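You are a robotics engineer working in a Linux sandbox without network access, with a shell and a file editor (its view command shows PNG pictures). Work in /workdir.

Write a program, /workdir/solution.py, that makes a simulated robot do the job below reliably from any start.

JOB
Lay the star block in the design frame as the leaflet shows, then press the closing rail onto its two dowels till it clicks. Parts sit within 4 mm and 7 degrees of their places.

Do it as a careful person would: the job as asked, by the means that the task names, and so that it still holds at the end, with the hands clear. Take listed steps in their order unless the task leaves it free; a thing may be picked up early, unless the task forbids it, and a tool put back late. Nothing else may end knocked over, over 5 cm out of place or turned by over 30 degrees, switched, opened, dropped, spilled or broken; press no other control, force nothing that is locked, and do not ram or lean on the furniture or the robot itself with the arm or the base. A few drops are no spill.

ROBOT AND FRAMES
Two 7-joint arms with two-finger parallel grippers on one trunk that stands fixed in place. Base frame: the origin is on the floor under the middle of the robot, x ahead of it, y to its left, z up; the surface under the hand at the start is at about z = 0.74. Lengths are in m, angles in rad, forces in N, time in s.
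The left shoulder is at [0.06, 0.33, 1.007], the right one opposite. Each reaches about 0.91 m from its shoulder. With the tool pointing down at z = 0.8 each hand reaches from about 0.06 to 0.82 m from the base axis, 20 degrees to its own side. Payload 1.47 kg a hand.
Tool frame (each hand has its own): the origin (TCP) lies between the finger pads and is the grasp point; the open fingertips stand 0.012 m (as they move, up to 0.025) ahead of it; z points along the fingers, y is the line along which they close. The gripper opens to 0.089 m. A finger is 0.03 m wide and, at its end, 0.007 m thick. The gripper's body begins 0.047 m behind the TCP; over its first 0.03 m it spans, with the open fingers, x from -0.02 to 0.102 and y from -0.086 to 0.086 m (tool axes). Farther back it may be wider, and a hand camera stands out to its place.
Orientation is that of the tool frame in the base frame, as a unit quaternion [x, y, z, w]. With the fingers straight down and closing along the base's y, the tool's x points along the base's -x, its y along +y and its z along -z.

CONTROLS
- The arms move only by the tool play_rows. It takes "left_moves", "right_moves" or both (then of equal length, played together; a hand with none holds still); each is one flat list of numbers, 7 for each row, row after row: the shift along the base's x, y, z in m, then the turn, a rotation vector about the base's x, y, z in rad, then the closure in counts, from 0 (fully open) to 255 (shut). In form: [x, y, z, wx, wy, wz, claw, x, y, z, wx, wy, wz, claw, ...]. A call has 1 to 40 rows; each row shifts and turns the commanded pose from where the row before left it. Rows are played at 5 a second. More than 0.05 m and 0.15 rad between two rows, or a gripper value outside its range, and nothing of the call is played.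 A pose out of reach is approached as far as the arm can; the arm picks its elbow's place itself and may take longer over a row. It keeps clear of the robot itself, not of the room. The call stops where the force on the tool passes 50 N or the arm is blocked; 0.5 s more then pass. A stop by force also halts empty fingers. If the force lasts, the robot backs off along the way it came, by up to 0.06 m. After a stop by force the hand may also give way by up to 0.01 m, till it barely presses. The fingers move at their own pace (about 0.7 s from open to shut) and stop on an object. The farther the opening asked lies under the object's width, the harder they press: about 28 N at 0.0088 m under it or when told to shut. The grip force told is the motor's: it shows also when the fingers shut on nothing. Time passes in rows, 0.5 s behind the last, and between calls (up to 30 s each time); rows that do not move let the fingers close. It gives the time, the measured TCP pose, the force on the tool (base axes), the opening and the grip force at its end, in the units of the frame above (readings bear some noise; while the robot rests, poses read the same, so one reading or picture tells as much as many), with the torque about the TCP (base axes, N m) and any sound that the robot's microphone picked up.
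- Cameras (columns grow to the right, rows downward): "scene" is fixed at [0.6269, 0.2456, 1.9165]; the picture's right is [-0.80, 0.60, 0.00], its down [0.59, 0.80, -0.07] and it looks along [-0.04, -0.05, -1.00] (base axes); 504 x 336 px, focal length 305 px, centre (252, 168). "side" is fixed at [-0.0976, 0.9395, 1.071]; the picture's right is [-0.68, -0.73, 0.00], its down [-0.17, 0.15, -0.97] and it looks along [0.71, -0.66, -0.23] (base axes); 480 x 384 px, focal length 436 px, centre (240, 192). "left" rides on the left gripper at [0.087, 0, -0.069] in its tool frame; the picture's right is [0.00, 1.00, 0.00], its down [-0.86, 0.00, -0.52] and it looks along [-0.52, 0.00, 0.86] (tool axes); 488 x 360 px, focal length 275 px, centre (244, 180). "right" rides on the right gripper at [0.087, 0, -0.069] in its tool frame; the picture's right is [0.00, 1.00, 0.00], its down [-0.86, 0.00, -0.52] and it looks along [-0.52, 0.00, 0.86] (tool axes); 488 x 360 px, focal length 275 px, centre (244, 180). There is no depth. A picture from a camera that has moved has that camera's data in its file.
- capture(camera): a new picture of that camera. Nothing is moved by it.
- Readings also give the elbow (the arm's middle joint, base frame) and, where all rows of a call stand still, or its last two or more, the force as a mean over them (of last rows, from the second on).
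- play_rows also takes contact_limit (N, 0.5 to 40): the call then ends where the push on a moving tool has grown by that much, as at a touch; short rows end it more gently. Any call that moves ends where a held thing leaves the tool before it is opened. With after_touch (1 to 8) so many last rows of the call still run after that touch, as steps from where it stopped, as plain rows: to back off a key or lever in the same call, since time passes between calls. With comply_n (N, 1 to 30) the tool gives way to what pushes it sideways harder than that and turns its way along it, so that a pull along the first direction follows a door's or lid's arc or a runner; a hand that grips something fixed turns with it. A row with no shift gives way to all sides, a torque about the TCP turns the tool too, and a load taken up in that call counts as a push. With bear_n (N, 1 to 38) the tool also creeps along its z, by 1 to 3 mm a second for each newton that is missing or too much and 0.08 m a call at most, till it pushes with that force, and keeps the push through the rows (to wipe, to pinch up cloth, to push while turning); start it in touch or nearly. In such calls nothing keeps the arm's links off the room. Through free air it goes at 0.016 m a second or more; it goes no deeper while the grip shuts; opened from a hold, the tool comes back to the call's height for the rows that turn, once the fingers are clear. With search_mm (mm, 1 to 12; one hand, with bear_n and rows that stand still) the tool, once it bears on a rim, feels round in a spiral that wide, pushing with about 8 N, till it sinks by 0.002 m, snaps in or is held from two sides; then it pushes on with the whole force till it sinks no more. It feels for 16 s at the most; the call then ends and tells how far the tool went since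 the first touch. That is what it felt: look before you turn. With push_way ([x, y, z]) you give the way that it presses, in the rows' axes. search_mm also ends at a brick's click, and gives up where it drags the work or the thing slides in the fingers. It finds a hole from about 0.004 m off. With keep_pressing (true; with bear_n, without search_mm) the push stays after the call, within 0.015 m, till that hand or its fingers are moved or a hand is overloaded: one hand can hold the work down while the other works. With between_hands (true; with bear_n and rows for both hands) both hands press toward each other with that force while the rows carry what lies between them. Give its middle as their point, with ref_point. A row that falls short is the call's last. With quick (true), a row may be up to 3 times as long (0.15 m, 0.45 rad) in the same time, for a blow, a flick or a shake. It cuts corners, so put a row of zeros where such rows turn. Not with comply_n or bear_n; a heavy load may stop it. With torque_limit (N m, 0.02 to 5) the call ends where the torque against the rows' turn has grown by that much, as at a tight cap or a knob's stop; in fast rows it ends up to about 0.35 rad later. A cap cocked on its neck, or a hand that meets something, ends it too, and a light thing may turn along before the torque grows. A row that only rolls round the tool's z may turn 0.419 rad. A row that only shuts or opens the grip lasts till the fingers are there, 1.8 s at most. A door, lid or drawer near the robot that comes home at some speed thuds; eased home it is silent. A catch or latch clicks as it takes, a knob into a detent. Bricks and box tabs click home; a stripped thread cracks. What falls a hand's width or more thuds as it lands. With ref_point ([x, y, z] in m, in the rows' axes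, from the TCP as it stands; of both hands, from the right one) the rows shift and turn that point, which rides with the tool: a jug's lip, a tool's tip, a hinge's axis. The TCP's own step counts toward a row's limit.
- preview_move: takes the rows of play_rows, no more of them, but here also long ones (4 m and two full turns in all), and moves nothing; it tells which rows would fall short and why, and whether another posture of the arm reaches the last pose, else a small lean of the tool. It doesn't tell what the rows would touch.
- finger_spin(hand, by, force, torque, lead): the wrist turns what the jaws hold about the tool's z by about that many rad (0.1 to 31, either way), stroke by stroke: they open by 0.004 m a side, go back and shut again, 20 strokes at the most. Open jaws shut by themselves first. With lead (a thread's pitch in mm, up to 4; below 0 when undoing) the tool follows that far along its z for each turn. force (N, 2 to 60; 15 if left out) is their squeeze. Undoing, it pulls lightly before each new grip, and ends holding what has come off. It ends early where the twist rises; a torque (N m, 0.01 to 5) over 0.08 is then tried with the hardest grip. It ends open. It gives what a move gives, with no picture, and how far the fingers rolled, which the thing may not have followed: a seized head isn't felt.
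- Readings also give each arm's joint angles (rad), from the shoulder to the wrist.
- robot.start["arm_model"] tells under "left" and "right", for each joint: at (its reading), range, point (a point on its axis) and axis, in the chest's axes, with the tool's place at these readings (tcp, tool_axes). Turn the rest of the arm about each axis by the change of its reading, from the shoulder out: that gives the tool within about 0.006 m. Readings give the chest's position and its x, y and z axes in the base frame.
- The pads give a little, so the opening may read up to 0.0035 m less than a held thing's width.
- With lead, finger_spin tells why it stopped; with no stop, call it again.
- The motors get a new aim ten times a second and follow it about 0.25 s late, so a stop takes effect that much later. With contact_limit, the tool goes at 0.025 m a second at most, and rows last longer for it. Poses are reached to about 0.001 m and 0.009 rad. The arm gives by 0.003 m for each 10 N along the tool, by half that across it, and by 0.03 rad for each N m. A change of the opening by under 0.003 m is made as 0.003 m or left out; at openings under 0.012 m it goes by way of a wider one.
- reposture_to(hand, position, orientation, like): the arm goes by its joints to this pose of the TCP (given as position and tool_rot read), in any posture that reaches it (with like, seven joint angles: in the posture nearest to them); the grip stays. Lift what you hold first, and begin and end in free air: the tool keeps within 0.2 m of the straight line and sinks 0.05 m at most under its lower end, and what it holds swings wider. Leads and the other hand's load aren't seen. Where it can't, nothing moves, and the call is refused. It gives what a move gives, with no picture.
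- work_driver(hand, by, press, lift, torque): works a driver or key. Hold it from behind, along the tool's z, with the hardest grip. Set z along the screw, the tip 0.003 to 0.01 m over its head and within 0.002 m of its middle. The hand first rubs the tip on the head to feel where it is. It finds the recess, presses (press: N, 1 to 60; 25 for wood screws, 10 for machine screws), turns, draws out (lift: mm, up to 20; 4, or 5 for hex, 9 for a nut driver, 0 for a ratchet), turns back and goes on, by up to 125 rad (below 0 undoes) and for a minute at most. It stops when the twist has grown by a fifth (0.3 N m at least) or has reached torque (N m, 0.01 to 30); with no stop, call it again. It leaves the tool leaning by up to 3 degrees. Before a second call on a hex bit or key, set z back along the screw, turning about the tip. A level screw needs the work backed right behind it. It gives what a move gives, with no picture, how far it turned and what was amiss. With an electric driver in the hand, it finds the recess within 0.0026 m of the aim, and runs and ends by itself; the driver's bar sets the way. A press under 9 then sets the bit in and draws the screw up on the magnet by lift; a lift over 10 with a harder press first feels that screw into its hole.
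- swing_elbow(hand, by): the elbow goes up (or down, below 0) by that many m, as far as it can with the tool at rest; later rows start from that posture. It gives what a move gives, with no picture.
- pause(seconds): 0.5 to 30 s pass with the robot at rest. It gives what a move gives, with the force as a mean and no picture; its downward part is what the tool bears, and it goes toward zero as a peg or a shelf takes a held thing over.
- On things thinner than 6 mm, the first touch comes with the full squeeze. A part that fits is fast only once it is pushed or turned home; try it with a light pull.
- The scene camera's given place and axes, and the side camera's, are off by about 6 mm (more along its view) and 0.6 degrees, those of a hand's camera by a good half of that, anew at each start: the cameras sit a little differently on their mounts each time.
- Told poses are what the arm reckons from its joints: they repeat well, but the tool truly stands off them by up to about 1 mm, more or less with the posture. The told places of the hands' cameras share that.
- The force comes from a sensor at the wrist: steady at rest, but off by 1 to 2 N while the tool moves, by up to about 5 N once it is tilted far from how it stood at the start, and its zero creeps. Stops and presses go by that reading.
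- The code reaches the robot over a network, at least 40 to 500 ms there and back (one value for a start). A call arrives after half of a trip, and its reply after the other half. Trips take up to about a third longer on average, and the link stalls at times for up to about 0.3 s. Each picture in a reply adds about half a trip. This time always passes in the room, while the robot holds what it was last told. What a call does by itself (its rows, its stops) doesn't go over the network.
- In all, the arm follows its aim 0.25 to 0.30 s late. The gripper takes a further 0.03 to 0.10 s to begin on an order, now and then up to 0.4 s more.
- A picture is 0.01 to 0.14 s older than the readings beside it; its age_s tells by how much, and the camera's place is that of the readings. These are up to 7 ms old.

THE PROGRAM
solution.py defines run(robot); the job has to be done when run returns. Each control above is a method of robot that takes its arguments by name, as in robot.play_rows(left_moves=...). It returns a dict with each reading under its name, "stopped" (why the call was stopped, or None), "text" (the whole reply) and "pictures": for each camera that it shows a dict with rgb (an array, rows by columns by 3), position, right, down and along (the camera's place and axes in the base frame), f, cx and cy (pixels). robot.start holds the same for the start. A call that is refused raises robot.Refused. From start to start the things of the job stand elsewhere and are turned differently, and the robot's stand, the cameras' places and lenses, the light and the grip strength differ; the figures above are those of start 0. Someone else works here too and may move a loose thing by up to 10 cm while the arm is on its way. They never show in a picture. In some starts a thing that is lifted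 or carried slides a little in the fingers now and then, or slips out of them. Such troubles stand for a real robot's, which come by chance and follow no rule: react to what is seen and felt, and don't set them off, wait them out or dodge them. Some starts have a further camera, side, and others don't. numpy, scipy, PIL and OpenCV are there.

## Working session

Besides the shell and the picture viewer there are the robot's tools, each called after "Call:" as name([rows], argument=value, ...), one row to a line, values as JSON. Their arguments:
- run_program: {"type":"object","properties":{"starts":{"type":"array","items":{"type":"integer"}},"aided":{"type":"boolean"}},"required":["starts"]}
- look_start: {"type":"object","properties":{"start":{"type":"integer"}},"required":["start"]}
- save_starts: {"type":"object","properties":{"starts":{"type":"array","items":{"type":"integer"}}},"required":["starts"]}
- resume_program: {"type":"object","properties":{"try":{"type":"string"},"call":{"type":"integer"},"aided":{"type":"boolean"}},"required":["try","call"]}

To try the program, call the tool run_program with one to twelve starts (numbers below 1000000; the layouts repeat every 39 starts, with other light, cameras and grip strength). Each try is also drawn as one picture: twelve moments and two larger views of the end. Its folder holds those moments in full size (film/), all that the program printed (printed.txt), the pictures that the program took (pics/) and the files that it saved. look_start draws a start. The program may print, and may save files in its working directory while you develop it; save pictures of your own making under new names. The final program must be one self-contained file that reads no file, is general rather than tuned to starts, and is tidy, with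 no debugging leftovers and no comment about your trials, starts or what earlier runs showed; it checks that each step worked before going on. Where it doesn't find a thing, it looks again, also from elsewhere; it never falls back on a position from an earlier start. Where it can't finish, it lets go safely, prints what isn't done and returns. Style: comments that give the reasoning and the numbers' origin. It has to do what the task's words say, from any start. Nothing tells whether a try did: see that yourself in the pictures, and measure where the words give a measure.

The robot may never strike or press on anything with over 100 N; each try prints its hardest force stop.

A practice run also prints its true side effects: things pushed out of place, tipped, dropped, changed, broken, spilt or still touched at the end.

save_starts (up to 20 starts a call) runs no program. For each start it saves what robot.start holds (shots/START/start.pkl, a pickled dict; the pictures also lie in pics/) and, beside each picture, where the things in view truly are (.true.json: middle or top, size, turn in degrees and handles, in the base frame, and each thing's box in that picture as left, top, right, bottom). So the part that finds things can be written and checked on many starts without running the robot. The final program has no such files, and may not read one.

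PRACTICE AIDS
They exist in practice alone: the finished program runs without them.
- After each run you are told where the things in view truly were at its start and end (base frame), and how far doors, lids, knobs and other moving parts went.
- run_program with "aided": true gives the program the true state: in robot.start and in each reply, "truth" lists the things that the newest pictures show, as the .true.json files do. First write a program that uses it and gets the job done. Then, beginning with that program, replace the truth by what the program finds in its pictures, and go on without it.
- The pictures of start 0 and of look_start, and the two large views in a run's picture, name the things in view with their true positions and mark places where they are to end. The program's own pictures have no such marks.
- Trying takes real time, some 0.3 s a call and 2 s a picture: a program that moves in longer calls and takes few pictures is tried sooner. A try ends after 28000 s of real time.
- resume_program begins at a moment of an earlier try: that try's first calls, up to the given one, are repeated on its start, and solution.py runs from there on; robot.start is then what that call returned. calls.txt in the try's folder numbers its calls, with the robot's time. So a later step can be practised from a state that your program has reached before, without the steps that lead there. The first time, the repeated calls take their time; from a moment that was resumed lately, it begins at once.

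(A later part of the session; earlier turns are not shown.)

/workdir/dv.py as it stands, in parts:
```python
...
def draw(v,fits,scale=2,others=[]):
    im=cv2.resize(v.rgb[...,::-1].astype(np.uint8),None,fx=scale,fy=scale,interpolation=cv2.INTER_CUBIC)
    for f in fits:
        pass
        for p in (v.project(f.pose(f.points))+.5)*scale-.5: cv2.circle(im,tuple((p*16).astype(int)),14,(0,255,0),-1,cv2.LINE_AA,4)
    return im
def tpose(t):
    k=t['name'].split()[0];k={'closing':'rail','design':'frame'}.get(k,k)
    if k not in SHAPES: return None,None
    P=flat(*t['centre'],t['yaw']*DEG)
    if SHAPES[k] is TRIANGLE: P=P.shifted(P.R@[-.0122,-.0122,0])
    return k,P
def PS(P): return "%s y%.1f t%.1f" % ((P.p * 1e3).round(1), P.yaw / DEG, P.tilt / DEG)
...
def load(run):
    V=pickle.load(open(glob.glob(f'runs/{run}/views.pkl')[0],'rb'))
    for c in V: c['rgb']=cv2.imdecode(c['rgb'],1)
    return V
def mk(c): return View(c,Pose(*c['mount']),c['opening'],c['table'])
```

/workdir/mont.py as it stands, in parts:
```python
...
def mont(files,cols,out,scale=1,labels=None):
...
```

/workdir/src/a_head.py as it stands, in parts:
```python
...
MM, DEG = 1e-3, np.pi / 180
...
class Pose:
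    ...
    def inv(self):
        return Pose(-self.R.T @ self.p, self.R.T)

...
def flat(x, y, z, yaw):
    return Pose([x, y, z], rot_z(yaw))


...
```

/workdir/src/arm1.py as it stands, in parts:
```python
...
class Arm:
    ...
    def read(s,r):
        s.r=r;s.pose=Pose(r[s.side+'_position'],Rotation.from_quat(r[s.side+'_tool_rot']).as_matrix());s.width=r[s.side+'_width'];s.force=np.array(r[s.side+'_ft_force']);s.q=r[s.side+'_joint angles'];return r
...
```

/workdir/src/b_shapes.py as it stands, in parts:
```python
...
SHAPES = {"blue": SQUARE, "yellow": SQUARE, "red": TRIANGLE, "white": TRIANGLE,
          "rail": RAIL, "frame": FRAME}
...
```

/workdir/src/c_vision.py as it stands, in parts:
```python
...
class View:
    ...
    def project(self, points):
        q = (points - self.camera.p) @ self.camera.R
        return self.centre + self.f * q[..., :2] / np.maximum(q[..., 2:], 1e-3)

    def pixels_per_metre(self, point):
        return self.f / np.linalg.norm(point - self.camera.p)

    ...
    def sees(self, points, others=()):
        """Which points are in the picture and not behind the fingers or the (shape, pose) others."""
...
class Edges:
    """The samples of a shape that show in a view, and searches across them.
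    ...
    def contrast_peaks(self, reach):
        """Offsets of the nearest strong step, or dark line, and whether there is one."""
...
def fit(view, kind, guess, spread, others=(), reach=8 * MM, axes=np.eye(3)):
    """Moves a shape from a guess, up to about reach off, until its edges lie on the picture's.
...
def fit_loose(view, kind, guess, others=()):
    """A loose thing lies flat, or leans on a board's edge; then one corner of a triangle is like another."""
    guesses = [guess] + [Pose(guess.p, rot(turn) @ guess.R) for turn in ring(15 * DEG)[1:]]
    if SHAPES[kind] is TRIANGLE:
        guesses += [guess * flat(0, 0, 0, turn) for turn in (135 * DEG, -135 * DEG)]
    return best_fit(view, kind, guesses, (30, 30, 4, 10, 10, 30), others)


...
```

Call:
run_program(starts=[1,14], aided=true)

```text
start 1: the program ran to its end; ended at 921 s after 546 calls; force stops 0; side effects: st point0 is still touched; picture: runs/010_start1/film.png
truly, at the start (base frame, m): design frame middle [0.572, 0.166, 0.755], turned -91.0 degrees; yellow square patch middle [0.586, 0.463, 0.759], turned -88.0 degrees; blue square patch middle [0.338, 0.187, 0.751], turned 124.0 degrees; red triangle patch middle [0.373, 0.069, 0.752], turned 171.0 degrees; white triangle patch middle [0.503, -0.111, 0.759], turned -93.0 degrees; blue square patch middle [0.539, 0.361, 0.759], turned -171.0 degrees; red triangle patch middle [0.586, -0.114, 0.759], turned 3.0 degrees; white triangle patch middle [0.298, -0.103, 0.752], turned -123.0 degrees; blue square patch middle [0.613, 0.644, 0.751], turned 101.0 degrees; red triangle patch middle [0.644, -0.23, 0.759], turned -14.0 degrees; white triangle patch middle [0.589, -0.028, 0.759], turned 178.0 degrees; blue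 square patch middle [0.708, 0.352, 0.759], turned 77.0 degrees; red triangle patch middle [0.782, -0.096, 0.752], turned -106.0 degrees; white triangle patch middle [0.669, -0.028, 0.759], turned -87.0 degrees; closing rail middle [0.74, 0.496, 0.754], turned -133.0 degrees; star block triangle parts board middle [0.587, -0.113, 0.744], turned -90.0 degrees
truly, at the end (base frame, m): design frame middle [0.572, 0.166, 0.755], turned -91.0 degrees; yellow square patch middle [0.572, 0.167, 0.771], turned -91.0 degrees; blue square patch middle [0.506, 0.103, 0.771], turned 179.0 degrees; red triangle patch middle [0.314, -0.547, 1.031], turned 94.0 degrees; white triangle patch middle [0.635, 0.168, 0.771], turned 179.0 degrees; blue square patch middle [0.539, 0.361, 0.759], turned -171.0 degrees; red triangle patch middle [0.694, 0.34, 0.759], turned -119.0 degrees; white triangle patch middle [0.386, 0.37, 0.752], turned -1.0 degrees; blue square patch middle [0.635, 0.229, 0.77], turned 89.0 degrees; red triangle patch middle [0.634, 0.163, 0.771], turned -1.0 degrees; white triangle patch middle [0.573, 0.1, 0.771], turned 89.0 degrees; blue square patch middle [0.634, 0.101, 0.77], turned 89.0 degrees; red triangle patch middle [0.57, 0.105, 0.771], turned -91.0 degrees; white triangle patch middle [0.506, 0.166, 0.771], turned 0.0 degrees; closing rail middle [0.74, 0.496, 0.754], turned -133.0 degrees; star block square parts board middle [0.586, 0.463, 0.744], turned -91.0 degrees
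Looking again: the white part is not seen to lie in its place.
Looking again: the part is not where it should be in the fingers.
Looking again: the fingers met something on their way to the white part.
Looking again: no white part is to be seen within reach.
Looking again: no blue part is to be seen within reach.
Looking again: no blue part is to be seen within reach.
Looking again: the blue part has moved.
Looking again: the blue part does not go into its place.
Looking again: stopped in row 23 (left hand): the held thing left the tool; the commanded pose is now the measured one.
Looking again: the part is not where it should be in the fingers.
Looking again: the left hand fell short of its aim.
Looking again: the left hand fell short of its aim.
Looking again: the design frame is not where it was.
Looking again: the right hand fell short of its aim.
Looking again: the right hand fell short of its aim.
Looking again: the right hand fell short of its aim.
Looking again: the right hand fell short of its aim.
Looking again: the right hand fell short of its aim.
Looking again: the right hand fell short of its aim.
Looking again: the right hand fell short of its aim.
not done [7, 10, 11, 12, 13]
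t 920.5 views 191

start 14: the program ran to its end; ended at 935 s after 565 calls; force stops 0; side effects: none; picture: runs/010_start14/film.png
truly, at the start (base frame, m): design frame middle [0.645, 0.065, 0.755], turned -91.0 degrees; yellow square patch middle [0.646, 0.367, 0.759], turned -80.0 degrees; blue square patch middle [0.472, 0.356, 0.751], turned 177.0 degrees; red triangle patch middle [0.487, -0.125, 0.759], turned -122.0 degrees; white triangle patch middle [0.545, -0.221, 0.759], turned -95.0 degrees; blue square patch middle [0.441, 0.234, 0.751], turned 124.0 degrees; red triangle patch middle [0.628, -0.226, 0.759], turned 1.0 degrees; white triangle patch middle [0.609, -0.359, 0.759], turned 12.0 degrees; blue square patch middle [0.62, 0.483, 0.759], turned 27.0 degrees; red triangle patch middle [0.709, -0.355, 0.759], turned -120.0 degrees; white triangle patch middle [0.633, -0.141, 0.759], turned 176.0 degrees; blue square patch middle [0.668, 0.275, 0.759], turned -68.0 degrees; red triangle patch middle [0.832, -0.212, 0.752], turned 31.0 degrees; white triangle patch middle [0.468, -0.309, 0.758], turned -142.0 degrees; closing rail middle [0.735, 0.378, 0.756], turned -83.0 degrees; star block triangle parts board middle [0.629, -0.225, 0.744], turned -92.0 degrees
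truly, at the end (base frame, m): design frame middle [0.645, 0.065, 0.755], turned -91.0 degrees; yellow square patch middle [0.646, 0.064, 0.77], turned -92.0 degrees; blue square patch middle [0.581, 0.002, 0.771], turned 179.0 degrees; red triangle patch middle [0.642, 0.003, 0.771], turned -92.0 degrees; white triangle patch middle [0.645, 0.002, 0.771], turned 88.0 degrees; blue square patch middle [0.706, -0.001, 0.771], turned 89.0 degrees; red triangle patch middle [0.707, 0.062, 0.771], turned -1.0 degrees; white triangle patch middle [0.58, 0.065, 0.771], turned -1.0 degrees; blue square patch middle [0.709, 0.128, 0.77], turned -2.0 degrees; red triangle patch middle [0.583, 0.066, 0.771], turned 179.0 degrees; white triangle patch middle [0.71, 0.064, 0.771], turned 179.0 degrees; blue square patch middle [0.584, 0.131, 0.771], turned -92.0 degrees; red triangle patch middle [0.647, 0.129, 0.771], turned 88.0 degrees; white triangle patch middle [0.645, 0.131, 0.771], turned -92.0 degrees; closing rail middle [0.539, 0.068, 0.767], turned 89.0 degrees; doll quilt middle [0.641, -0.481, 0.759], its own corners [[0.616, -0.523, 0.741], [0.552, -0.471, 0.741], [0.773, -0.482, 0.741], [0.725, -0.597, 0.741]], 26% lying open
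Looking again: the white part does not go into its place.
Looking again: the white part is not seen to lie in its place.
Looking again: the red part is not seen to lie in its place.
Looking again: the blue part is not seen to lie in its place.
Looking again: the rail part does not go into its place.
Looking again: the rail part does not go into its place.
Looking again: the rail part has moved.
Looking again: the rail part has moved.
Looking again: the rail part is not seen to lie in its place.
done []
t 934.6 views 205
```

```bash
cd /workdir; wc -l src/*; sed -n 1,150p runs/010_start1/log.txt | cut -c1-170
```

```text
   82 src/a_head.py
   24 src/arm0.py
   25 src/arm1.py
  177 src/b_shapes.py
  390 src/c_vision.py
  142 src/d_arm.py
  108 src/e_plan.py
  422 src/f_job.py
   60 src/z_debug.py
 1430 total
   0.0 FREE
   6.6   move right [ 330. -560. 1050.] y-40.4 t0.0 err [-1.1 -1.5  1.5] 0.2 w 88.8
  11.8   move left [ 340.9  244.2 1073.8] y-17.0 t31.0 err [0.3 1.1 0.2] 0.2 w 0.0
  11.8   look 0 left
  14.6   move left [ 429.5  556.7 1073.8] y31.5 t31.0 err [-0.7 -0.3 -0.2] 0.6 w 0.0
  14.6   look 1 left
  16.9   move left [ 637.7  391.3 1073.8] y6.0 t31.0 err [-0.  -0.5  0.1] 0.6 w 0.0
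  16.9   look 2 left
  19.7   move left [ 330.  560. 1050.] y40.4 t0.0 err [-0.5  0.2 -0.3] 0.1 w 0.0
  22.5   move right [ 340.9 -244.2 1073.8] y17.0 t31.0 err [-0.3  1.  -0. ] 0.4 w 0.0
  22.5   look 3 right
  25.3   move right [ 669.1 -197.6 1073.8] y12.3 t31.0 err [-0.1 -0.1 -0.2] 0.3 w 0.0
  25.3   look 4 right
  25.3      find_frame frame [567.6 165.5 763.1] y-0.8 t0.2 sup 0.87 out 0.00 col 0.00 mark 0.00 share 0.96 n 426
  25.3      find_frame frame [572.9 174.2 753.9] y-0.5 t0.3 sup 0.72 out 0.00 col 0.00 mark 0.00 share 0.24 n 121
  25.3      find_frame frame [572.4 168.9 759.8] y-0.7 t0.3 sup 0.71 out 0.00 col 0.00 mark 0.00 share 0.44 n 249
  25.3      find_things [yellow [586.7 469.5 744.1] y2.3 t0.6 sup 0.96 out 0.85 col 0.93 mark 1.00 share 1.00 n 98]
  25.3      find_things [white [ 489.1 -105.6  744.9] y-92.7 t1.3 sup 0.87 out 0.82 col 0.99 mark 0.46 share 1.00 n 84, white [292.2 -84.7 744.5] y-124.5 t13.2 sup 0.80 o
  25.3      find_things [blue [609.7 643.  742.6] y11.5 t1.2 sup 0.93 out 0.90 col 0.98 mark 0.86 share 1.00 n 95, blue [709.5 345.9 744.1] y76.3 t1.6 sup 0.93 out 0.82 c
  25.3      find_things [yellow [584.9 460.3 745.9] y2.4 t2.0 sup 0.95 out 0.84 col 0.93 mark 1.00 share 1.00 n 96]
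  25.3      find_things [blue [703.7 352.4 751.3] y76.5 t4.1 sup 0.92 out 0.87 col 0.98 mark 0.99 share 1.00 n 92, blue [608.2 644.3 744.3] y11.1 t0.2 sup 0.91 out 0.83 c
  25.3      find_things [yellow [580.6 465.2 748.7] y2.3 t4.6 sup 0.94 out 0.88 col 0.94 mark 1.00 share 0.98 n 80]
  25.3      find_things [rail [735.9 496.9 744.4] y46.4 t1.6 sup 0.97 out 0.96 col 1.00 mark 1.00 share 1.00 n 70]
  25.3      find_things [red [ 577.5 -121.9  743.2] y2.4 t1.3 sup 0.91 out 0.96 col 0.99 mark 1.00 share 1.00 n 86, red [ 632.5 -235.2  742.9] y-15.3 t1.5 sup 0.83 out 0.
  25.3      find_things [white [492.  -95.6 748.3] y-93.1 t3.7 sup 0.94 out 0.98 col 0.99 mark 1.00 share 1.00 n 84, white [294.6 -83.6 741.8] y-123.0 t2.1 sup 0.89 out 0
  25.3      find_things [red [ 574.6 -123.4  746.9] y3.2 t2.5 sup 0.95 out 1.00 col 0.99 mark 1.00 share 1.00 n 84, red [773.2 -79.4 742.4] y-104.9 t1.8 sup 0.83 out 0.98
  25.3      find_things [white [489.1 -94.5 743.9] y42.5 t1.4 sup 0.93 out 1.00 col 0.99 mark 0.96 share 0.65 n 55, white [599.4 -12.  745.1] y178.2 t2.4 sup 0.96 out 0.7
  25.3 SURVEY frame [567.6 165.5 759. ] y-0.8 t0.0 leaflet [766.8 180.8 740. ] y-0.8 t0.0 bbbyrrwrrrwww
  45.3   move right [555.4 123.1 925. ] y-65.7 t0.0 err [-0.1  0.7  0.1] 0.3 w 88.8
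  45.3   look 5 right
  48.6   move right [507.5 150.1 914.9] y14.3 t30.0 err [1.1 0.2 0.5] 0.4 w 88.8
  48.6   look 6 right
  51.4   move right [535.6 144.9 925. ] y64.3 t0.0 err [ 0.3 -1.2 -0.1] 0.3 w 88.8
  51.4   look 7 right
  54.9   move right [524.9 154.3 925. ] y154.3 t0.0 err [0.5 0.6 0.5] 0.4 w 88.8
  54.9   look 8 right
  54.9      fit_frame frame [574.4 167.3 758.9] y-0.9 t0.6 sup 0.90 out 0.00 col 0.00 mark 0.00 share 1.00 n 404
  54.9      fit_frame frame [573.1 168.  758.7] y-0.7 t0.4 sup 0.95 out 0.00 col 0.00 mark 0.00 share 1.00 n 412
  54.9      fit_frame frame [571.4 166.5 758.3] y-0.8 t0.1 sup 0.95 out 0.00 col 0.00 mark 0.00 share 0.85 n 315
  54.9      fit_frame frame [572.5 164.8 759. ] y-0.9 t0.4 sup 0.95 out 0.00 col 0.00 mark 0.00 share 1.00 n 397
  54.9 MOUNT [ 0.8  0.7 -0.8] [0.1 0.2 0. ] [573.  166.3 759.5] y-0.8 t0.0 worst 1.1 4
  54.9      fit_frame frame [573.  166.5 759.6] y-0.8 t0.4 sup 0.90 out 0.00 col 0.00 mark 0.00 share 1.00 n 404
  54.9      fit_frame frame [573.3 166.4 759.5] y-0.7 t0.3 sup 0.95 out 0.00 col 0.00 mark 0.00 share 1.00 n 413
  54.9      fit_frame frame [572.9 166.2 759.2] y-0.7 t0.2 sup 0.95 out 0.00 col 0.00 mark 0.00 share 0.85 n 315
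  54.9      fit_frame frame [572.9 166.4 759.8] y-0.8 t0.3 sup 0.95 out 0.00 col 0.00 mark 0.00 share 1.00 n 397
  54.9 MOUNT [ 0.7  0.8 -0.8] [0.1 0.2 0. ] [573.  166.3 759.5] y-0.8 t0.0 worst 1.2 4
  61.5   move right [ 330. -560. 1050.] y-40.4 t0.0 err [0.  0.1 0.3] 0.4 w 88.8
  66.8   move left [558.2 147.2 925.5] y-127.7 t0.0 err [ 0.2 -0.5  0.6] 0.3 w 88.8
  66.8   look 9 left
  70.1   move left [531.3 212.2 915.4] y-47.7 t30.0 err [-0.5  0.2 -0.4] 0.5 w 88.8
  70.1   look 10 left
  72.8   move left [597.3 167.3 925.5] y2.3 t0.0 err [ 0.2  1.1 -0.5] 0.2 w 88.8
  72.8   look 11 left
  76.4   move left [572.1 190.6 925.5] y92.3 t0.0 err [ 0.6 -1.3  0.1] 0.0 w 88.8
  76.4   look 12 left
  76.4      fit_frame frame [570.9 164.6 763.5] y-0.9 t0.1 sup 0.94 out 0.00 col 0.00 mark 0.00 share 0.99 n 386
  76.4      fit_frame frame [569.9 167.7 763.3] y-0.8 t0.1 sup 0.94 out 0.00 col 0.00 mark 0.00 share 1.00 n 414
  76.4      fit_frame frame [570.7 167.4 763.7] y-0.8 t0.1 sup 0.90 out 0.00 col 0.00 mark 0.00 share 1.00 n 425
  76.4      fit_frame frame [568.8 166.2 763.6] y-0.8 t0.1 sup 0.90 out 0.00 col 0.00 mark 0.00 share 1.00 n 413
  76.4 MOUNT [ 1.1 -1.4  3.7] [ 0.   0.1 -0. ] [570.1 165.8 759.5] y-0.8 t0.0 worst 0.3 4
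  76.4      fit_frame frame [570.1 165.8 759.5] y-0.8 t0.1 sup 0.93 out 0.00 col 0.00 mark 0.00 share 0.99 n 386
  76.4      fit_frame frame [570.  165.7 759.6] y-0.8 t0.1 sup 0.94 out 0.00 col 0.00 mark 0.00 share 1.00 n 414
  76.4      fit_frame frame [570.2 166.  759.6] y-0.7 t0.1 sup 0.90 out 0.00 col 0.00 mark 0.00 share 1.00 n 425
  76.4      fit_frame frame [570.2 165.7 759.6] y-0.8 t0.1 sup 0.90 out 0.00 col 0.00 mark 0.00 share 1.00 n 413
  76.4 MOUNT [ 1.1 -1.4  3.8] [ 0.1  0.1 -0. ] [570.1 165.8 759.5] y-0.8 t0.0 worst 0.3 4
  76.4 LAY 0 blue loose bbbyrrwrrrwww
  80.2   move left [526.5 359.5 875. ] y8.8 t5.5 err [-0.5  1.  -0.1] 0.2 w 30.0
  80.2   look 13 left
  80.2      find_things [yellow [584.  464.8 747.1] y2.8 t1.1 sup 0.80 out 0.88 col 0.91 mark 1.00 share 0.98 n 80]
  83.4   move left [599.7 643.2 869.7] y11.1 t5.0 err [-0.3 -0.1 -0.1] 0.4 w 30.0
  83.4   look 14 left
  83.4      find_things [blue [611.6 643.5 741.6] y11.1 t0.2 sup 0.91 out 0.85 col 0.94 mark 1.00 share 1.00 n 98]
  83.4 PICK blue left cost 0.0 pitch 5 twist -19>9 slant 0 [611.6 643.5 741.6] y11.1 t0.2 to [635.1 228.9 759.5] y-0.8 t0.0
  85.2   move left [608.1 643.1 807.2] y11.1 t5.1 err [ 0.6 -0.6  0.1] 0.4 w 30.0
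  85.2   look 15 left
  85.2      fit_loose blue [612.  643.6 741.5] y10.7 t1.7 sup 0.89 out 0.74 col 0.93 mark 1.00 share 0.88 n 96
  88.7   feel free [-0.2  0.8  0.7] F [-0.1  0.   0.2] w 30.0
  91.5   move left [611.2 644.3 830.4] y10.4 t5.1 err [ 0.6 -0.8 -0.2] 0.2 w 14.0
  91.5   look 16 left
  91.5      fit_held blue [612.7 643.7 793.9] y10.9 t0.6 sup 0.87 out 0.79 col 0.92 mark 0.64 share 0.50 n 85
  94.7   move left [630.8 226.6 830.6] y-1.3 t5.0 err [-0.9 -0.2 -0.4] 0.2 w 14.0
  94.7   look 17 left
  94.7      fit_held blue [630.5 226.8 793.8] y-0.4 t0.6 sup 0.89 out 0.79 col 0.93 mark 0.47 share 0.51 n 85
  94.7      fit frame [570.3 165.9 760.1] y-0.7 t0.1 sup 0.88 out 0.00 col 0.00 mark 0.00 share 0.56 n 217
  96.2   move left [631.  226.3 809.7] y-1.2 t4.8 err [ 0.5  0.5 -0.2] 0.3 w 14.0
  96.2   look 18 left
  96.2      fit_held blue [631.7 227.7 773.4] y-0.9 t0.5 sup 0.91 out 0.79 col 0.93 mark 0.52 share 0.51 n 84
  96.2      fit frame [570.3 166.2 760. ] y-0.7 t0.2 sup 0.91 out 0.00 col 0.00 mark 0.00 share 0.44 n 180
  99.4   feel TOUCH [0.8 0.6 3.1] F [ 0.  -0.1  0.4] w 14.0
 101.0   feel free [-0.1 -0.2  0.3] F [ 0.2 -0.4  0.1] w 14.0
 103.8   move left [626.6 227.4 887.2] y-1.6 t4.6 err [-0.3  0.4 -0.3] 0.4 w 20.8
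 103.8   look 19 left
 103.8      fit frame [570.2 165.9 760.1] y-0.7 t0.1 sup 0.86 out 0.00 col 0.00 mark 0.00 share 0.85 n 345
 103.8      fit blue [632.9 229.6 760.3] y-0.7 t0.1 sup 0.90 out 0.81 col 0.94 mark 1.00 share 1.00 n 94
 103.8   CHECK 0 True [-2.1  0.4  0. ] y-0.1 t0.0
 103.8 LAY 1 blue loose brrwrrrwwwy
 105.9   move left [694.4 361.2 876.3] y1.7 t6.7 err [ 0.1 -0.2  0.1] 0.3 w 29.7
 105.9   look 20 left
 105.9      find_things [blue [706.4 352.2 749.4] y76.7 t1.0 sup 0.92 out 0.87 col 0.94 mark 1.00 share 1.00 n 98, blue [632.2 227.8 759.3] y-1.4 t1.1 sup 0.92 out 0.72 c
 105.9      find_things [yellow [583.4 464.5 748.3] y92.7 t1.1 sup 0.90 out 0.91 col 0.92 mark 0.96 share 0.97 n 104]
 105.9 PICK blue left cost 0.1 pitch 5 twist -0>36 slant 0 [706.4 352.2 749.4] y76.7 t1.0 to [633.4 100.9 759.5] y89.2 t0.0
 108.1   move left [703.6 353.  815. ] y1.7 t4.6 err [ 0.3 -0.5 -0.1] 0.3 w 29.7
 108.1   look 21 left
 108.1      fit_loose blue [706.9 352.2 749.5] y76.8 t0.9 sup 0.85 out 0.80 col 0.93 mark 0.98 share 0.89 n 102
 111.3   feel free [ 0.2  0.5 -0.2] F [-0.1  0.   0. ] w 29.7
 113.9   move left [706.5 352.7 829.5] y1.9 t5.2 err [-0.1 -0.3 -0.1] 0.5 w 14.0
 113.9   look 22 left
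 113.9      fit_held blue [706.5 353.1 794.1] y76.6 t0.8 sup 0.88 out 0.77 col 0.94 mark 0.23 share 0.52 n 84
 116.3   move left [629.4 103.  829.9] y14.7 t5.3 err [ 0.  -0.1  0.7] 0.4 w 14.0
 116.3   look 23 left
 116.3      fit_held blue [630.1 103.6 795.2] y88.9 t0.6 sup 0.89 out 0.78 col 0.94 mark 0.20 share 0.52 n 85
 116.3      fit frame [569.8 166.  759.7] y-0.8 t0.0 sup 0.89 out 0.00 col 0.00 mark 0.00 share 0.51 n 200
 117.8   move left [629.1 103.4 808.5] y14.8 t4.7 err [ 0.7  0.5 -0.3] 0.2 w 14.0
 117.8   look 24 left
 117.8      fit_held blue [630.  104.4 772.6] y89.5 t0.2 sup 0.90 out 0.78 col 0.94 mark 0.13 share 0.52 n 85
 117.8      fit frame [569.9 166.1 759.7] y-0.7 t0.1 sup 0.93 out 0.00 col 0.00 mark 0.00 share 0.41 n 182
 120.6   feel TOUCH [ 0.3 -0.2  4. ] F [0.2 0.  0.7] w 14.0
 122.4   feel free [-0.   0.3 -0.5] F [0.1 0.3 0.1] w 14.0
 125.3   move left [624.2 100.9 886.2] y14.5 t4.8 err [-0.3 -0.5  0.2] 0.0 w 20.8
 125.3   look 25 left
 125.3      fit frame [569.7 166.1 759.9] y-0.8 t0.1 sup 0.81 out 0.00 col 0.00 mark 0.00 share 0.76 n 324
 125.3      fit blue [631.2 101.5 760.3] y-0.6 t0.3 sup 0.92 out 0.89 col 0.95 mark 1.00 share 1.00 n 98
 125.3   CHECK 1 True [-1.7  0.2  0. ] y0.2 t0.0
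 125.3 LAY 2 white loose rrwrrrwwwy
 129.5   move left [492.4 -71.4 868.8] y-92.3 t14.1 err [ 0.2 -0.6 -0.7] 0.3 w 29.7
 129.5   look 26 left
 129.5      find_things [red [ 575.2 -125.5  746.1] y2.5 t3.5 sup 0.84 out 0.91 col 1.00 mark 0.52 share 1.00 n 87]
 129.5      find_things [white [490.2 -98.  750.1] y-92.9 t5.4 sup 0.93 out 0.93 col 0.99 mark 0.90 share 1.00 n 81, white [611.9  -2.2 730.1] y179.6 t2.4 sup 0.68 out 0.
 134.1   move left [ 467.2 -114.9  873.9] y11.3 t16.2 err [-0.9  0.4 -0.6] 0.2 w 29.7
 134.1   look 27 left
 134.1      find_things [red [ 573.9 -125.6  749. ] y2.8 t6.7 sup 0.91 out 0.84 col 0.97 mark 0.51 share 0.93 n 67]
 134.1      find_things [white [490.3 -98.  750.6] y-92.7 t4.4 sup 0.96 out 0.96 col 0.99 mark 0.92 share 1.00 n 81]
 134.1 PICK white left cost 0.4 pitch 15 twist 57>-61 slant 0 [490.3 -98.  750.6] y-92.7 t4.4 to [647.6 177.9 759.5] y179.2 t0.0
 136.0   move left [ 485.4 -102.1  817.5] y11.9 t11.6 err [0.3 0.2 0. ] 0.3 w 29.7
 136.0   look 28 left
 136.0      fit_loose white [489.2 -97.9 746.9] y-92.2 t8.7 sup 0.86 out 0.91 col 0.98 mark 0.93 share 0.90 n 69
 139.6   feel free [ 0.4  0.2 -0.3] F [ 0.3 -0.1  0.1] w 29.7
 142.3   move left [487.5 -98.2 831.3] y12.7 t15.2 err [-0.1 -0.  -0.1] 0.6 w 14.0
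 142.3   look 29 left
 142.3      fit_held white [490.4 -96.9 794.6] y-92.9 t11.7 sup 0.81 out 0.75 col 0.62 mark 0.02 share 0.41 n 45
 145.8   move left [645.6 174.8 831. ] y-74.7 t2.9 err [-0.2 -0.2 -0.3] 0.4 w 14.0
 145.8   look 30 left
 145.8      fit_held white [644.3 177.6 796.6] y179.4 t0.9 sup 0.81 out 0.89 col 0.82 mark 0.84 share 0.41 n 47
 145.8      fit frame [570.6 165.9 760.1] y-0.9 t0.1 sup 0.86 out 0.00 col 0.00 mark 0.00 share 0.58 n 177
 147.2   move left [645.5 175.8 808. ] y-75.1 t3.9 err [ 0.4 -0.3  0.3] 0.1 w 14.0
 147.2   look 31 left
 147.2      fit_held white [645.6 177.2 774.8] y177.0 t7.5 sup 0.83 out 0.80 col 0.74 mark 0.57 share 0.38 n 43
 147.2      fit frame [570.7 165.8 760.2] y-0.8 t0.1 sup 0.93 out 0.00 col 0.00 mark 0.00 share 0.47 n 115
 148.7   move left [646.6 172.5 807. ] y-72.9 t3.8 err [-0.5 -0.1  0.6] 0.4 w 14.0
 148.7   look 32 left
```

```bash
cd /workdir && rm src/arm0.py src/arm1.py; cat > u1.py <<'E'
exec(open('dv.py').read())
V=load(sys.argv[1])
for i in map(int,sys.argv[2:]):
    c=V[i];v=mk(c)
    T=[(tpose(t),t) for t in c['truth']];T=[(k,P,t) for (k,P),t in T if k and k!='frame'];T.sort(key=lambda x:np.linalg.norm(x[1].p[:2]-v.tool([0,0,.03])[:2]))
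    k,P,t=T[0];print(i,'tool',PS(v.tool),'truth',k,PS(P),t.get('tilt'),t.get('foot_top_z'))
E
python3 u1.py 010_start1 14 15 16 17 18 19 20 21 22 23 24 25 26 27 28 29 30 31 32 33 34 35 36; sed -n 150,215p runs/010_start1/log.txt | cut -c1-170
```

```text
14 tool [598.4 643.4 870.3] y10.8 t4.8 truth blue [613. 644. 751.] y101.0 t0.0 0 [0.74, 0.763]
15 tool [607.5 643.1 807.7] y11.6 t5.0 truth blue [613. 644. 751.] y101.0 t0.0 0 [0.74, 0.763]
16 tool [610.8 643.8 830.6] y10.5 t5.2 truth blue [613. 644. 804.] y101.0 t0.0 2 [0.791, 0.817]
17 tool [628.9 226.8 830.5] y-0.9 t4.8 truth blue [632. 227. 804.] y90.0 t0.0 1 [0.791, 0.816]
18 tool [630.4 227.4 810. ] y-1.5 t4.5 truth blue [633. 227. 783.] y89.0 t0.0 1 [0.771, 0.795]
19 tool [625.1 228.1 887.4] y-1.5 t4.7 truth blue [635. 229. 771.] y89.0 t0.0 0 [0.759, 0.782]
20 tool [693.5 361.3 876.9] y1.8 t6.6 truth blue [708. 352. 759.] y77.0 t0.0 0 [0.748, 0.771]
21 tool [702.8 352.8 815.4] y2.0 t4.4 truth blue [708. 352. 759.] y77.0 t0.0 0 [0.748, 0.771]
22 tool [705.3 352.6 830. ] y2.0 t4.8 truth blue [708. 353. 804.] y76.0 t0.0 1 [0.792, 0.816]
23 tool [628.4 103.1 831.1] y14.4 t5.0 truth blue [631. 103. 805.] y89.0 t0.0 0 [0.793, 0.817]
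24 tool [628.7 104.2 808.5] y15.0 t4.6 truth blue [631. 104. 782.] y89.0 t0.0 0 [0.77, 0.794]
25 tool [622.7 100.7 886.9] y14.5 t4.6 truth blue [633. 101. 771.] y89.0 t0.0 0 [0.759, 0.782]
26 tool [492.2 -71.1 868.6] y-92.2 t13.7 truth white [491.5 -98.2 759. ] y-93.0 t0.0 0 [0.748, 0.771]
27 tool [ 465.3 -114.5  873.8] y11.2 t15.9 truth white [491.5 -98.2 759. ] y-93.0 t0.0 0 [0.748, 0.771]
28 tool [ 484.5 -101.9  818.1] y12.1 t11.8 truth white [491.5 -98.2 759. ] y-93.0 t0.0 0 [0.748, 0.771]
29 tool [486.  -98.  831.4] y13.1 t14.6 truth white [489.5 -97.2 808. ] y-93.0 t0.0 8 [0.792, 0.824]
30 tool [644.7 175.3 831.4] y-74.8 t3.2 truth white [645.2 178.2 806. ] y180.0 t0.0 4 [0.792, 0.82]
31 tool [645.3 176.3 809. ] y-75.0 t3.9 truth white [646.4 179.  784. ] y179.0 t0.0 3 [0.77, 0.797]
32 tool [645.3 173.2 807.9] y-73.2 t4.1 truth white [645.8 179.6 782. ] y-178.0 t0.0 11 [0.764, 0.801]
33 tool [645.3 174.3 805.7] y-73.2 t2.4 truth white [645.8 179.6 780. ] y-178.0 t0.0 9 [0.763, 0.797]
34 tool [644.8 176.3 805.7] y-74.7 t1.8 truth white [645.2 180.2 781. ] y-180.0 t0.0 5 [0.766, 0.795]
35 tool [644.6 177.7 806.7] y-75.7 t6.1 truth white [646.4 179.  782. ] y179.0 t0.0 0 [0.77, 0.794]
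36 tool [644.1 184.8 885.4] y-75.3 t4.6 truth white [647.4 180.  771. ] y179.0 t0.0 0 [0.759, 0.782]
 148.7   look 32 left
 148.7      fit_held white [644.5 178.1 775.1] y179.4 t2.0 sup 0.75 out 0.86 col 0.74 mark 0.64 share 0.38 n 43
 148.7      fit frame [570.5 165.7 760. ] y-0.8 t0.1 sup 0.87 out 0.00 col 0.00 mark 0.00 share 0.48 n 140
 150.1   move left [646.1 173.7 806.1] y-73.4 t2.2 err [ 0.1 -0.3 -0.8] 0.3 w 14.0
 150.1   look 33 left
 150.1      fit_held white [644.7 178.2 773.4] y-179.6 t3.7 sup 0.78 out 0.83 col 0.74 mark 0.55 share 0.39 n 45
 150.1      fit frame [570.6 165.8 759.9] y-0.9 t0.2 sup 0.94 out 0.00 col 0.00 mark 0.00 share 0.46 n 120
 152.2   feel TOUCH [ 1.  -0.9 10.6] F [0.1 0.2 0.6] w 14.0
 153.4   move left [645.8 175.7 805.6] y-74.5 t1.2 err [-0.2 -0.2 -0.1] 0.6 w 14.0
 153.4   look 34 left
 153.4      fit_held white [643.9 179.4 772.4] y-179.7 t4.6 sup 0.83 out 0.86 col 0.78 mark 0.83 share 0.41 n 44
 153.4      fit frame [570.6 165.8 759.9] y-0.8 t0.1 sup 0.94 out 0.00 col 0.00 mark 0.00 share 0.46 n 119
 154.9   move left [645.6 177.  806.5] y-75.8 t6.2 err [-0.3 -0.1 -0.4] 0.1 w 14.0
 154.9   look 35 left
 154.9      fit_held white [644.8 177.9 773.9] y179.0 t1.0 sup 0.79 out 0.89 col 0.79 mark 0.72 share 0.40 n 46
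 154.9      fit frame [570.7 166.  760. ] y-0.8 t0.1 sup 0.88 out 0.00 col 0.00 mark 0.00 share 0.45 n 103
 157.8   feel TOUCH [ 0.8 -0.1  5.1] F [0.5 0.  0.6] w 14.0
 159.2   feel free [-1.  -0.3 -0.1] F [-0.4 -0.9  0.7] w 14.0
 161.8   move left [644.9 184.  885.1] y-75.4 t4.6 err [-0.1 -0.1 -0.1] 0.0 w 20.8
 161.8   look 36 left
 161.8      fit frame [570.6 165.6 760.3] y-0.9 t0.2 sup 0.86 out 0.00 col 0.00 mark 0.00 share 0.72 n 231
 161.8      fit white [646.1 180.  760.6] y179.4 t0.3 sup 0.85 out 0.94 col 1.00 mark 1.00 share 1.00 n 68
 161.8   CHECK 2 False 
 161.8 SETBACK the white part is not seen to lie in its place
 161.8 FREE
 161.8 INSPECT
 164.6   move left [536.9 176.5 913.9] y-17.9 t20.0 err [-0.3  0.4 -0.1] 0.3 w 88.8
 164.6   look 37 left
 164.6      fit_frame frame [569.9 166.  759.6] y-0.8 t0.1 sup 0.93 out 0.00 col 0.00 mark 0.00 share 0.74 n 345
 164.6      fit blue [632.8 229.7 760.1] y-0.8 t0.6 sup 0.90 out 0.82 col 0.95 mark 1.00 share 1.00 n 78
 164.6   CHECK 0 True [-2.1  0.6  0. ] y-0.0 t0.0
 164.6      fit blue [631.6 101.5 760.1] y-0.6 t0.6 sup 0.92 out 0.97 col 0.94 mark 1.00 share 1.00 n 97
 164.6   CHECK 1 True [-1.5  0.3  0. ] y0.2 t0.0
 164.6      fit white [645.5 180.2 759.6] y179.4 t0.0 sup 0.94 out 0.95 col 1.00 mark 1.00 share 1.00 n 66
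 164.6   CHECK 2 True [ 1.9 -2.1  0. ] y0.2 t0.0
 164.6      find_things [blue [631.5 101.8 760.8] y-0.7 t1.1 sup 0.91 out 0.92 col 0.94 mark 1.00 share 1.00 n 97, blue [632.5 229.3 761.9] y-0.9 t1.0 sup 0.90 out 0.85 c
 164.6      find_things [white [645.4 180.  759.9] y179.2 t0.8 sup 0.95 out 0.98 col 1.00 mark 1.00 share 1.00 n 85, white [599.3 -16.6 749.6] y178.1 t1.1 sup 0.91 out 0.
 164.6 LAY 3 red loose rrwrrwyrbw
 169.0   move left [ 330.  560. 1050.] y40.4 t0.0 err [-0.1 -0.3  0.8] 0.3 w 88.8
 172.6   move right [ 609.5 -268.6  863.4] y60.0 t24.4 err [ 0.2 -0.2 -1. ] 0.3 w 30.0
 172.6   look 38 right
 172.6      find_things [red [ 631.  -238.   749.4] y-14.2 t1.3 sup 0.93 out 1.00 col 0.99 mark 1.00 share 1.00 n 81, red [ 576.6 -126.1  748.8] y3.4 t2.3 sup 0.80 out 0.
 172.6 PICK red right cost 0.2 pitch 25 twist 52>34 slant 0 [ 631.  -238.   749.4] y-14.2 t1.3 to [620.9 151.9 759.5] y-0.8 t0.0
 175.0   move right [ 622.6 -250.9  815.3] y61.0 t24.1 err [-0.1 -0.1  0.4] 0.4 w 30.0
 175.0   look 39 right
 175.0      fit_loose red [ 631.  -237.6  749.6] y-13.9 t1.6 sup 0.89 out 1.00 col 0.98 mark 1.00 share 0.90 n 80
 178.3   feel free [0.4 0.1 0.4] F [ 0.4  0.  -1. ] w 30.0
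 180.8   move right [ 629.6 -240.8  832.9] y61.2 t25.1 err [ 0.1 -0.2  0.2] 0.3 w 14.0
 180.8   look 40 right
 180.8      fit_held red [ 632.1 -237.3  794.6] y-14.1 t0.6 sup 0.80 out 0.96 col 0.99 mark 0.99 share 0.41 n 51
 183.8   move right [614.7 149.6 833.1] y74.3 t25.5 err [-0.6  0.8 -0.7] 0.3 w 14.0
 183.8   look 41 right
 183.8      fit_held red [616.4 154.1 793.7] y-1.0 t4.5 sup 0.82 out 0.87 col 0.98 mark 0.94 share 0.41 n 59
 183.8      fit frame [570.5 166.7 760. ] y-0.8 t0.1 sup 0.58 out 0.00 col 0.00 mark 0.00 share 0.48 n 200
 185.2   move right [615.5 153.9 813. ] y74.5 t21.1 err [ 0.  -1.  -0.4] 0.3 w 14.0
 185.2   look 42 right
 185.2      fit_held red [616.3 153.9 773.9] y-0.8 t1.0 sup 0.84 out 0.87 col 0.98 mark 0.98 share 0.41 n 51
 185.2      fit frame [570.2 167.1 760.2] y-0.8 t0.0 sup 0.54 out 0.00 col 0.00 mark 0.00 share 0.44 n 166
 186.6   move right [614.9 153.8 813.1] y74.3 t21.7 err [-0.   0.2  0.6] 0.2 w 14.0
 186.6   look 43 right
 186.6      fit_held red [616.2 155.3 774.7] y-0.9 t0.4 sup 0.83 out 0.90 col 0.98 mark 0.94 share 0.40 n 52
 186.6      fit frame [570.2 166.9 760.2] y-0.8 t0.0 sup 0.55 out 0.00 col 0.00 mark 0.00 share 0.43 n 170
 189.9   feel TOUCH [1.  0.3 3.1] F [ 0.   0.1 -0.3] w 14.0
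 191.9   feel free [-0.8 -0.2 -0.3] F [ 0.1  0.2 -1.6] w 14.0
 194.6   move right [610.8 120.8 884.4] y74.0 t21.0 err [-0.2 -0.2  0.1] 0.0 w 20.8
 194.6   look 44 right
```

```bash
cd /workdir && cat > u2.py <<'E'
exec(open('dv.py').read())
V=load(sys.argv[1]);ims=[]
for i in map(int,sys.argv[2:]):
    c=V[i];v=mk(c);im=draw(v,[],1);ims.append(im)
mont(ims,3,'v/a.png',1,sys.argv[2:])
E
python3 u2.py 010_start1 27 28 29 31 32 36
```

```text
(no output)
```

View /workdir/v/a.png

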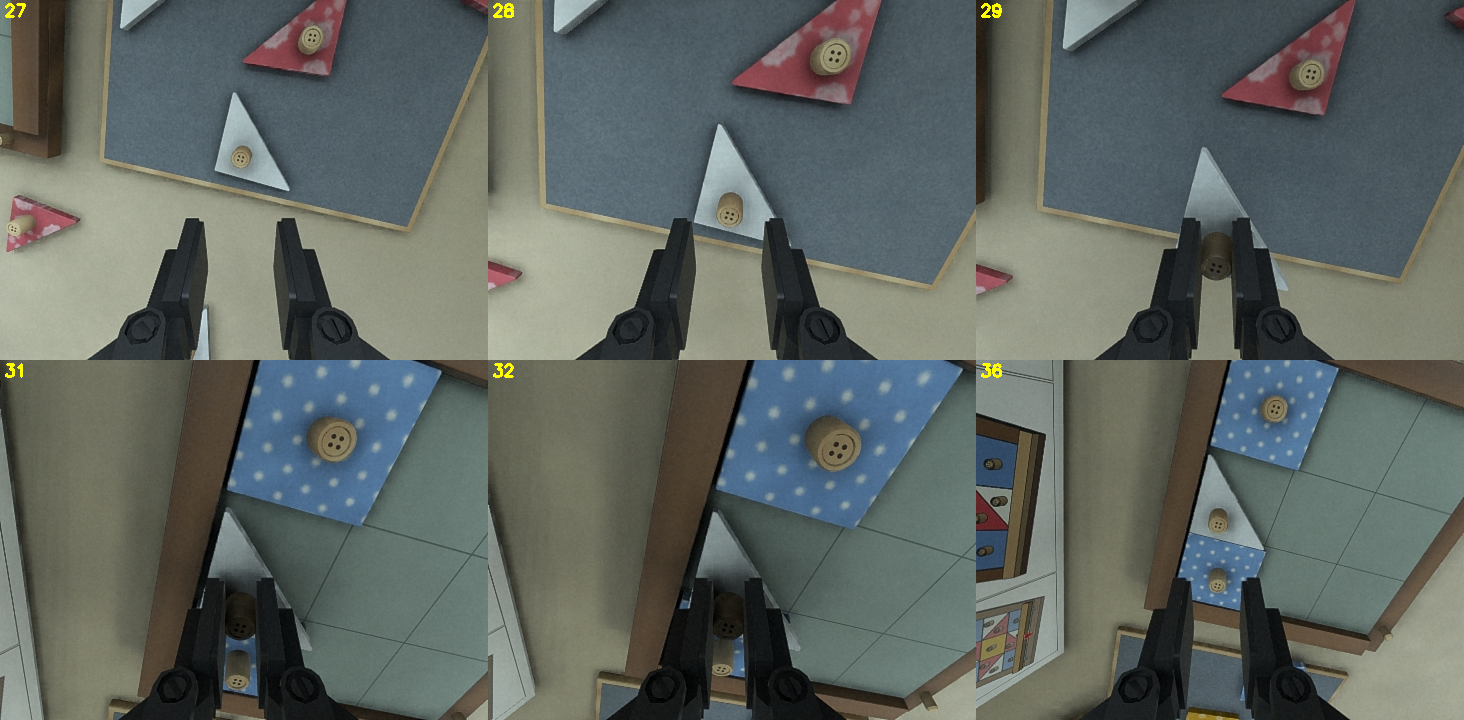

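```bash
cd /workdir && cat >> dv.py <<'E'
def zoom(v,f,half=70,scale=3,gain=1):
    im=cv2.resize((v.rgb[...,::-1]*gain).clip(0,255).astype(np.uint8),None,fx=scale,fy=scale,interpolation=cv2.INTER_CUBIC)
    for p in (v.project(f.pose(f.points))+.5)*scale-.5: cv2.circle(im,tuple((p*16).astype(int)),14,(0,255,0),-1,cv2.LINE_AA,4)
    u=(v.project(f.pose(SHAPES[f.kind].face.mean(0)))*scale).astype(int);h=half*scale
    return np.pad(im,((h,h),(h,h),(0,0)))[max(u[1],0):u[1]+2*h,max(u[0],0):u[0]+2*h].copy()
def near_truth(c,v,kind=None):
    T=[(tpose(t),t) for t in c['truth']];T=[(k,P,t) for (k,P),t in T if k and k!='frame' and (kind is None or k==kind)];T.sort(key=lambda x:np.linalg.norm(x[1].p[:2]-v.tool([0,0,.04])[:2]));return T[0]
E
cat > u3.py <<'E'
exec(open('dv.py').read())
V=load('010_start1');ims=[]
for i in (26,27,28):
    c=V[i];v=mk(c);k,P,t=near_truth(c,v,'white');P=flat(*P.p[:2],t['foot_top_z'][0],P.yaw)
    f=fit_loose(v,k,P);g=fit(v,k,P,(5,5,2,.3,.3,10));print(f);print(g);ims+=[zoom(v,f,58,4),zoom(v,g,58,4)]
mont([ims[i] for i in (0,2,4,1,3,5)],3,'v/a.png')
E
python3 u3.py
```

```text
white [490.2 -98.1 750.3] y-92.9 t5.3 sup 0.92 out 0.94 col 0.99 mark 0.90 share 1.00 n 81
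white [490.5 -98.5 750.6] y-92.9 t0.0 sup 0.93 out 0.91 col 1.00 mark 0.81 share 1.00 n 85
white [490.4 -98.1 750.9] y-92.7 t3.9 sup 0.94 out 0.93 col 1.00 mark 0.91 share 1.00 n 81
white [490.1 -98.1 749.2] y-92.8 t0.0 sup 0.93 out 0.90 col 1.00 mark 0.75 share 1.00 n 86
white [489.4 -98.  747.3] y-92.3 t7.2 sup 0.84 out 0.89 col 1.00 mark 0.92 share 0.90 n 69
white [490.  -98.1 748.9] y-92.7 t0.0 sup 0.85 out 0.89 col 1.00 mark 0.68 share 0.89 n 71
```

View /workdir/v/a.png

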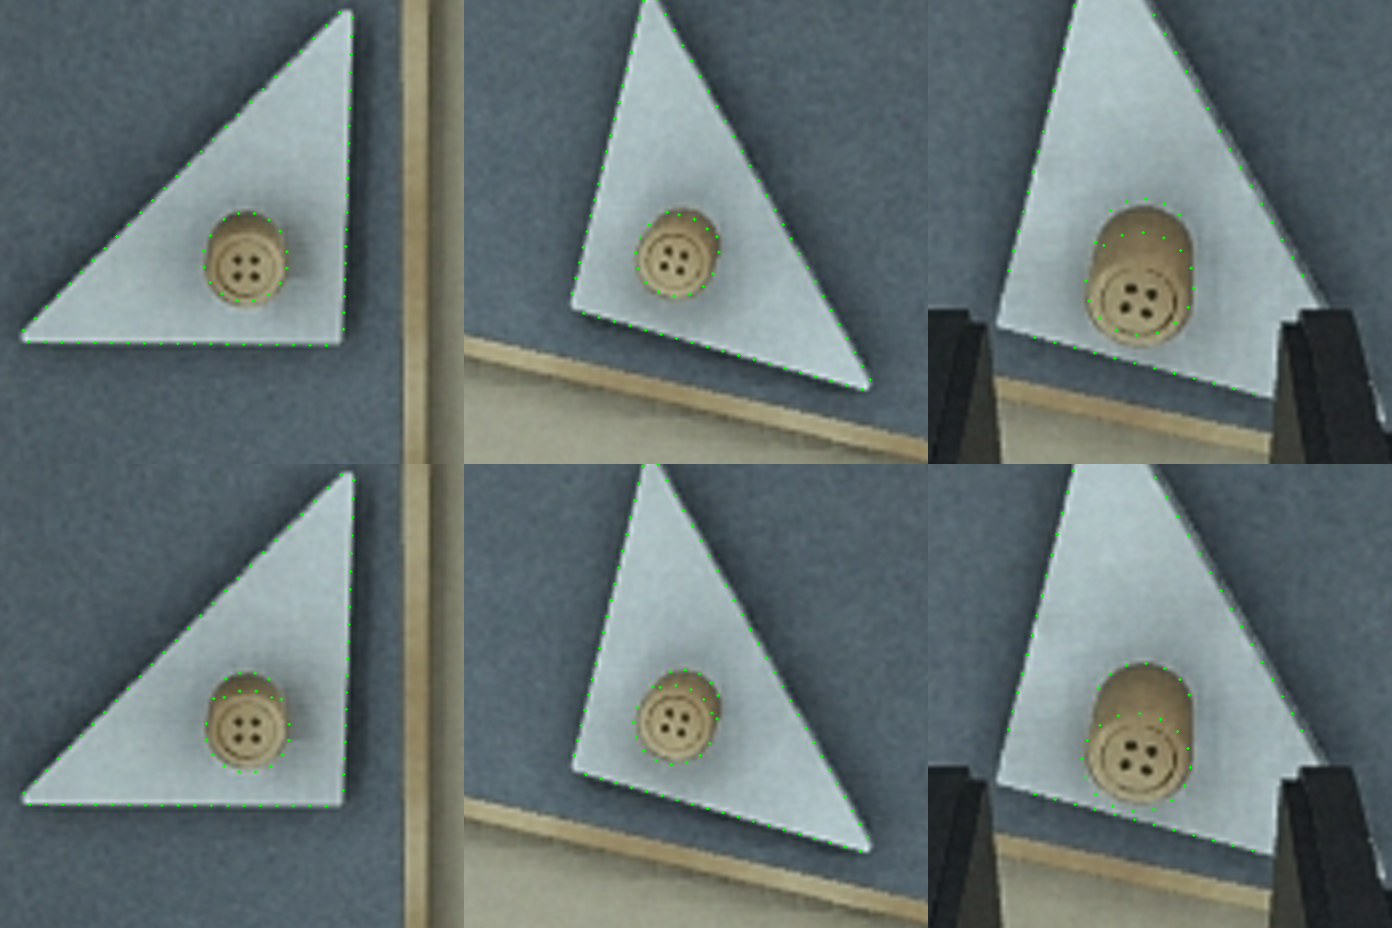

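```bash
cd /workdir && cat > u4.py <<'E'
exec(open('dv.py').read())
R=[]
for run in('010_start1','010_start14'):
  for c in load(run):
    v=mk(c)
    if np.abs(c['mount'][0]).max()==0: continue
    T=[(tpose(t),t) for t in c['truth']]
    for (k,P),t in T:
        if k in(None,'frame','rail') or t.get('tilt') or not .738<t['foot_top_z'][0]<.75: continue
        P=flat(*P.p[:2],t['foot_top_z'][0],P.yaw);sh=SHAPES[k]
        if np.linalg.norm(P.p-v.camera.p)>.2 or v.sees(P(sh.face)).mean()<.85: continue
        f=fit(v,k,P,(5,5,.5,.1,.1,10),reach=4*MM)
        if f.score<1.5: continue
        e=Edges(v,sh,f.pose,(),False);o,ok=e.contrast_peaks(2.5);eye=f.pose.inv()(v.camera.p)
        idx=[np.argmin(np.linalg.norm(sh.points-p,axis=1)) for p in e.points]
        s=eye-e.points;n=sh.normals[idx];ang=np.degrees(np.arctan2((s*n).sum(1),s[:,2]))
        for j in np.nonzero(ok&(e.weights==1))[0]: R.append((k,e.on_body[j],sh.rise[idx[j]]<0,ang[j],o[j]/v.pixels_per_metre(f.pose(e.points[j]))*1e3))
        if k=='yellow' or k=='blue':
            pass
for kind in('blue','yellow','red','white'):
  for body in(1,0):
    for top in(1,0):
        A=np.array([r[3:] for r in R if r[0]==kind and r[1]==body and r[2]==top])
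        print(kind,'body' if body else 'knob','top' if top else 'bot',' '.join('%5.2f'%np.median(A[m,1]) if (m:=(A[:,0]>a)&(A[:,0]<a+10)).sum()>8 else '     ' for a in range(-50,50,10)),len(A))
V=load('010_start1');ims=[]
for i,uv,g in((28,(340,55),1),(32,(345,85),1),(29,(240,250),2.5),(32,(240,250),3.5),(18,(240,250),3),(42,(240,250),3)):
    im=V[i]['rgb'][max(uv[1]-55,0):uv[1]+55,uv[0]-55:uv[0]+55,::-1]*float(g);ims.append(cv2.resize(im.clip(0,255).astype(np.uint8),None,fx=4,fy=4,interpolation=cv2.INTER_CUBIC))
mont(ims,3,'v/a.png')
E
python3 u4.py
```

```text
blue body top        0.21  0.04  0.08  0.09  0.05  0.04  0.11             659
blue body bot                                      0.08                   150
blue knob top       -0.89 -0.91 -0.70 -0.47 -0.37 -0.53 -0.40 -0.29       183
blue knob bot                               -0.21 -0.20 -0.27             79
yellow body top        0.13  0.14  0.09  0.06        0.12                   114
yellow body bot                                     -0.16                   37
yellow knob top                                                             30
yellow knob bot                                                             13
red body top              0.17  0.10  0.12  0.34  0.05 -0.07             433
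red body bot                                     -0.77  0.17             49
red knob top             -0.60 -0.70 -0.30 -0.34 -0.54                   137
red knob bot                               -0.01 -0.18                   46
white body top       -0.00  0.05  0.06  0.04        0.60                   257
white body bot                                     -1.47                   19
white knob top             -0.97 -0.61 -0.23  0.24 -0.31 -0.15             102
white knob bot                                0.13  0.11  0.02             43
```

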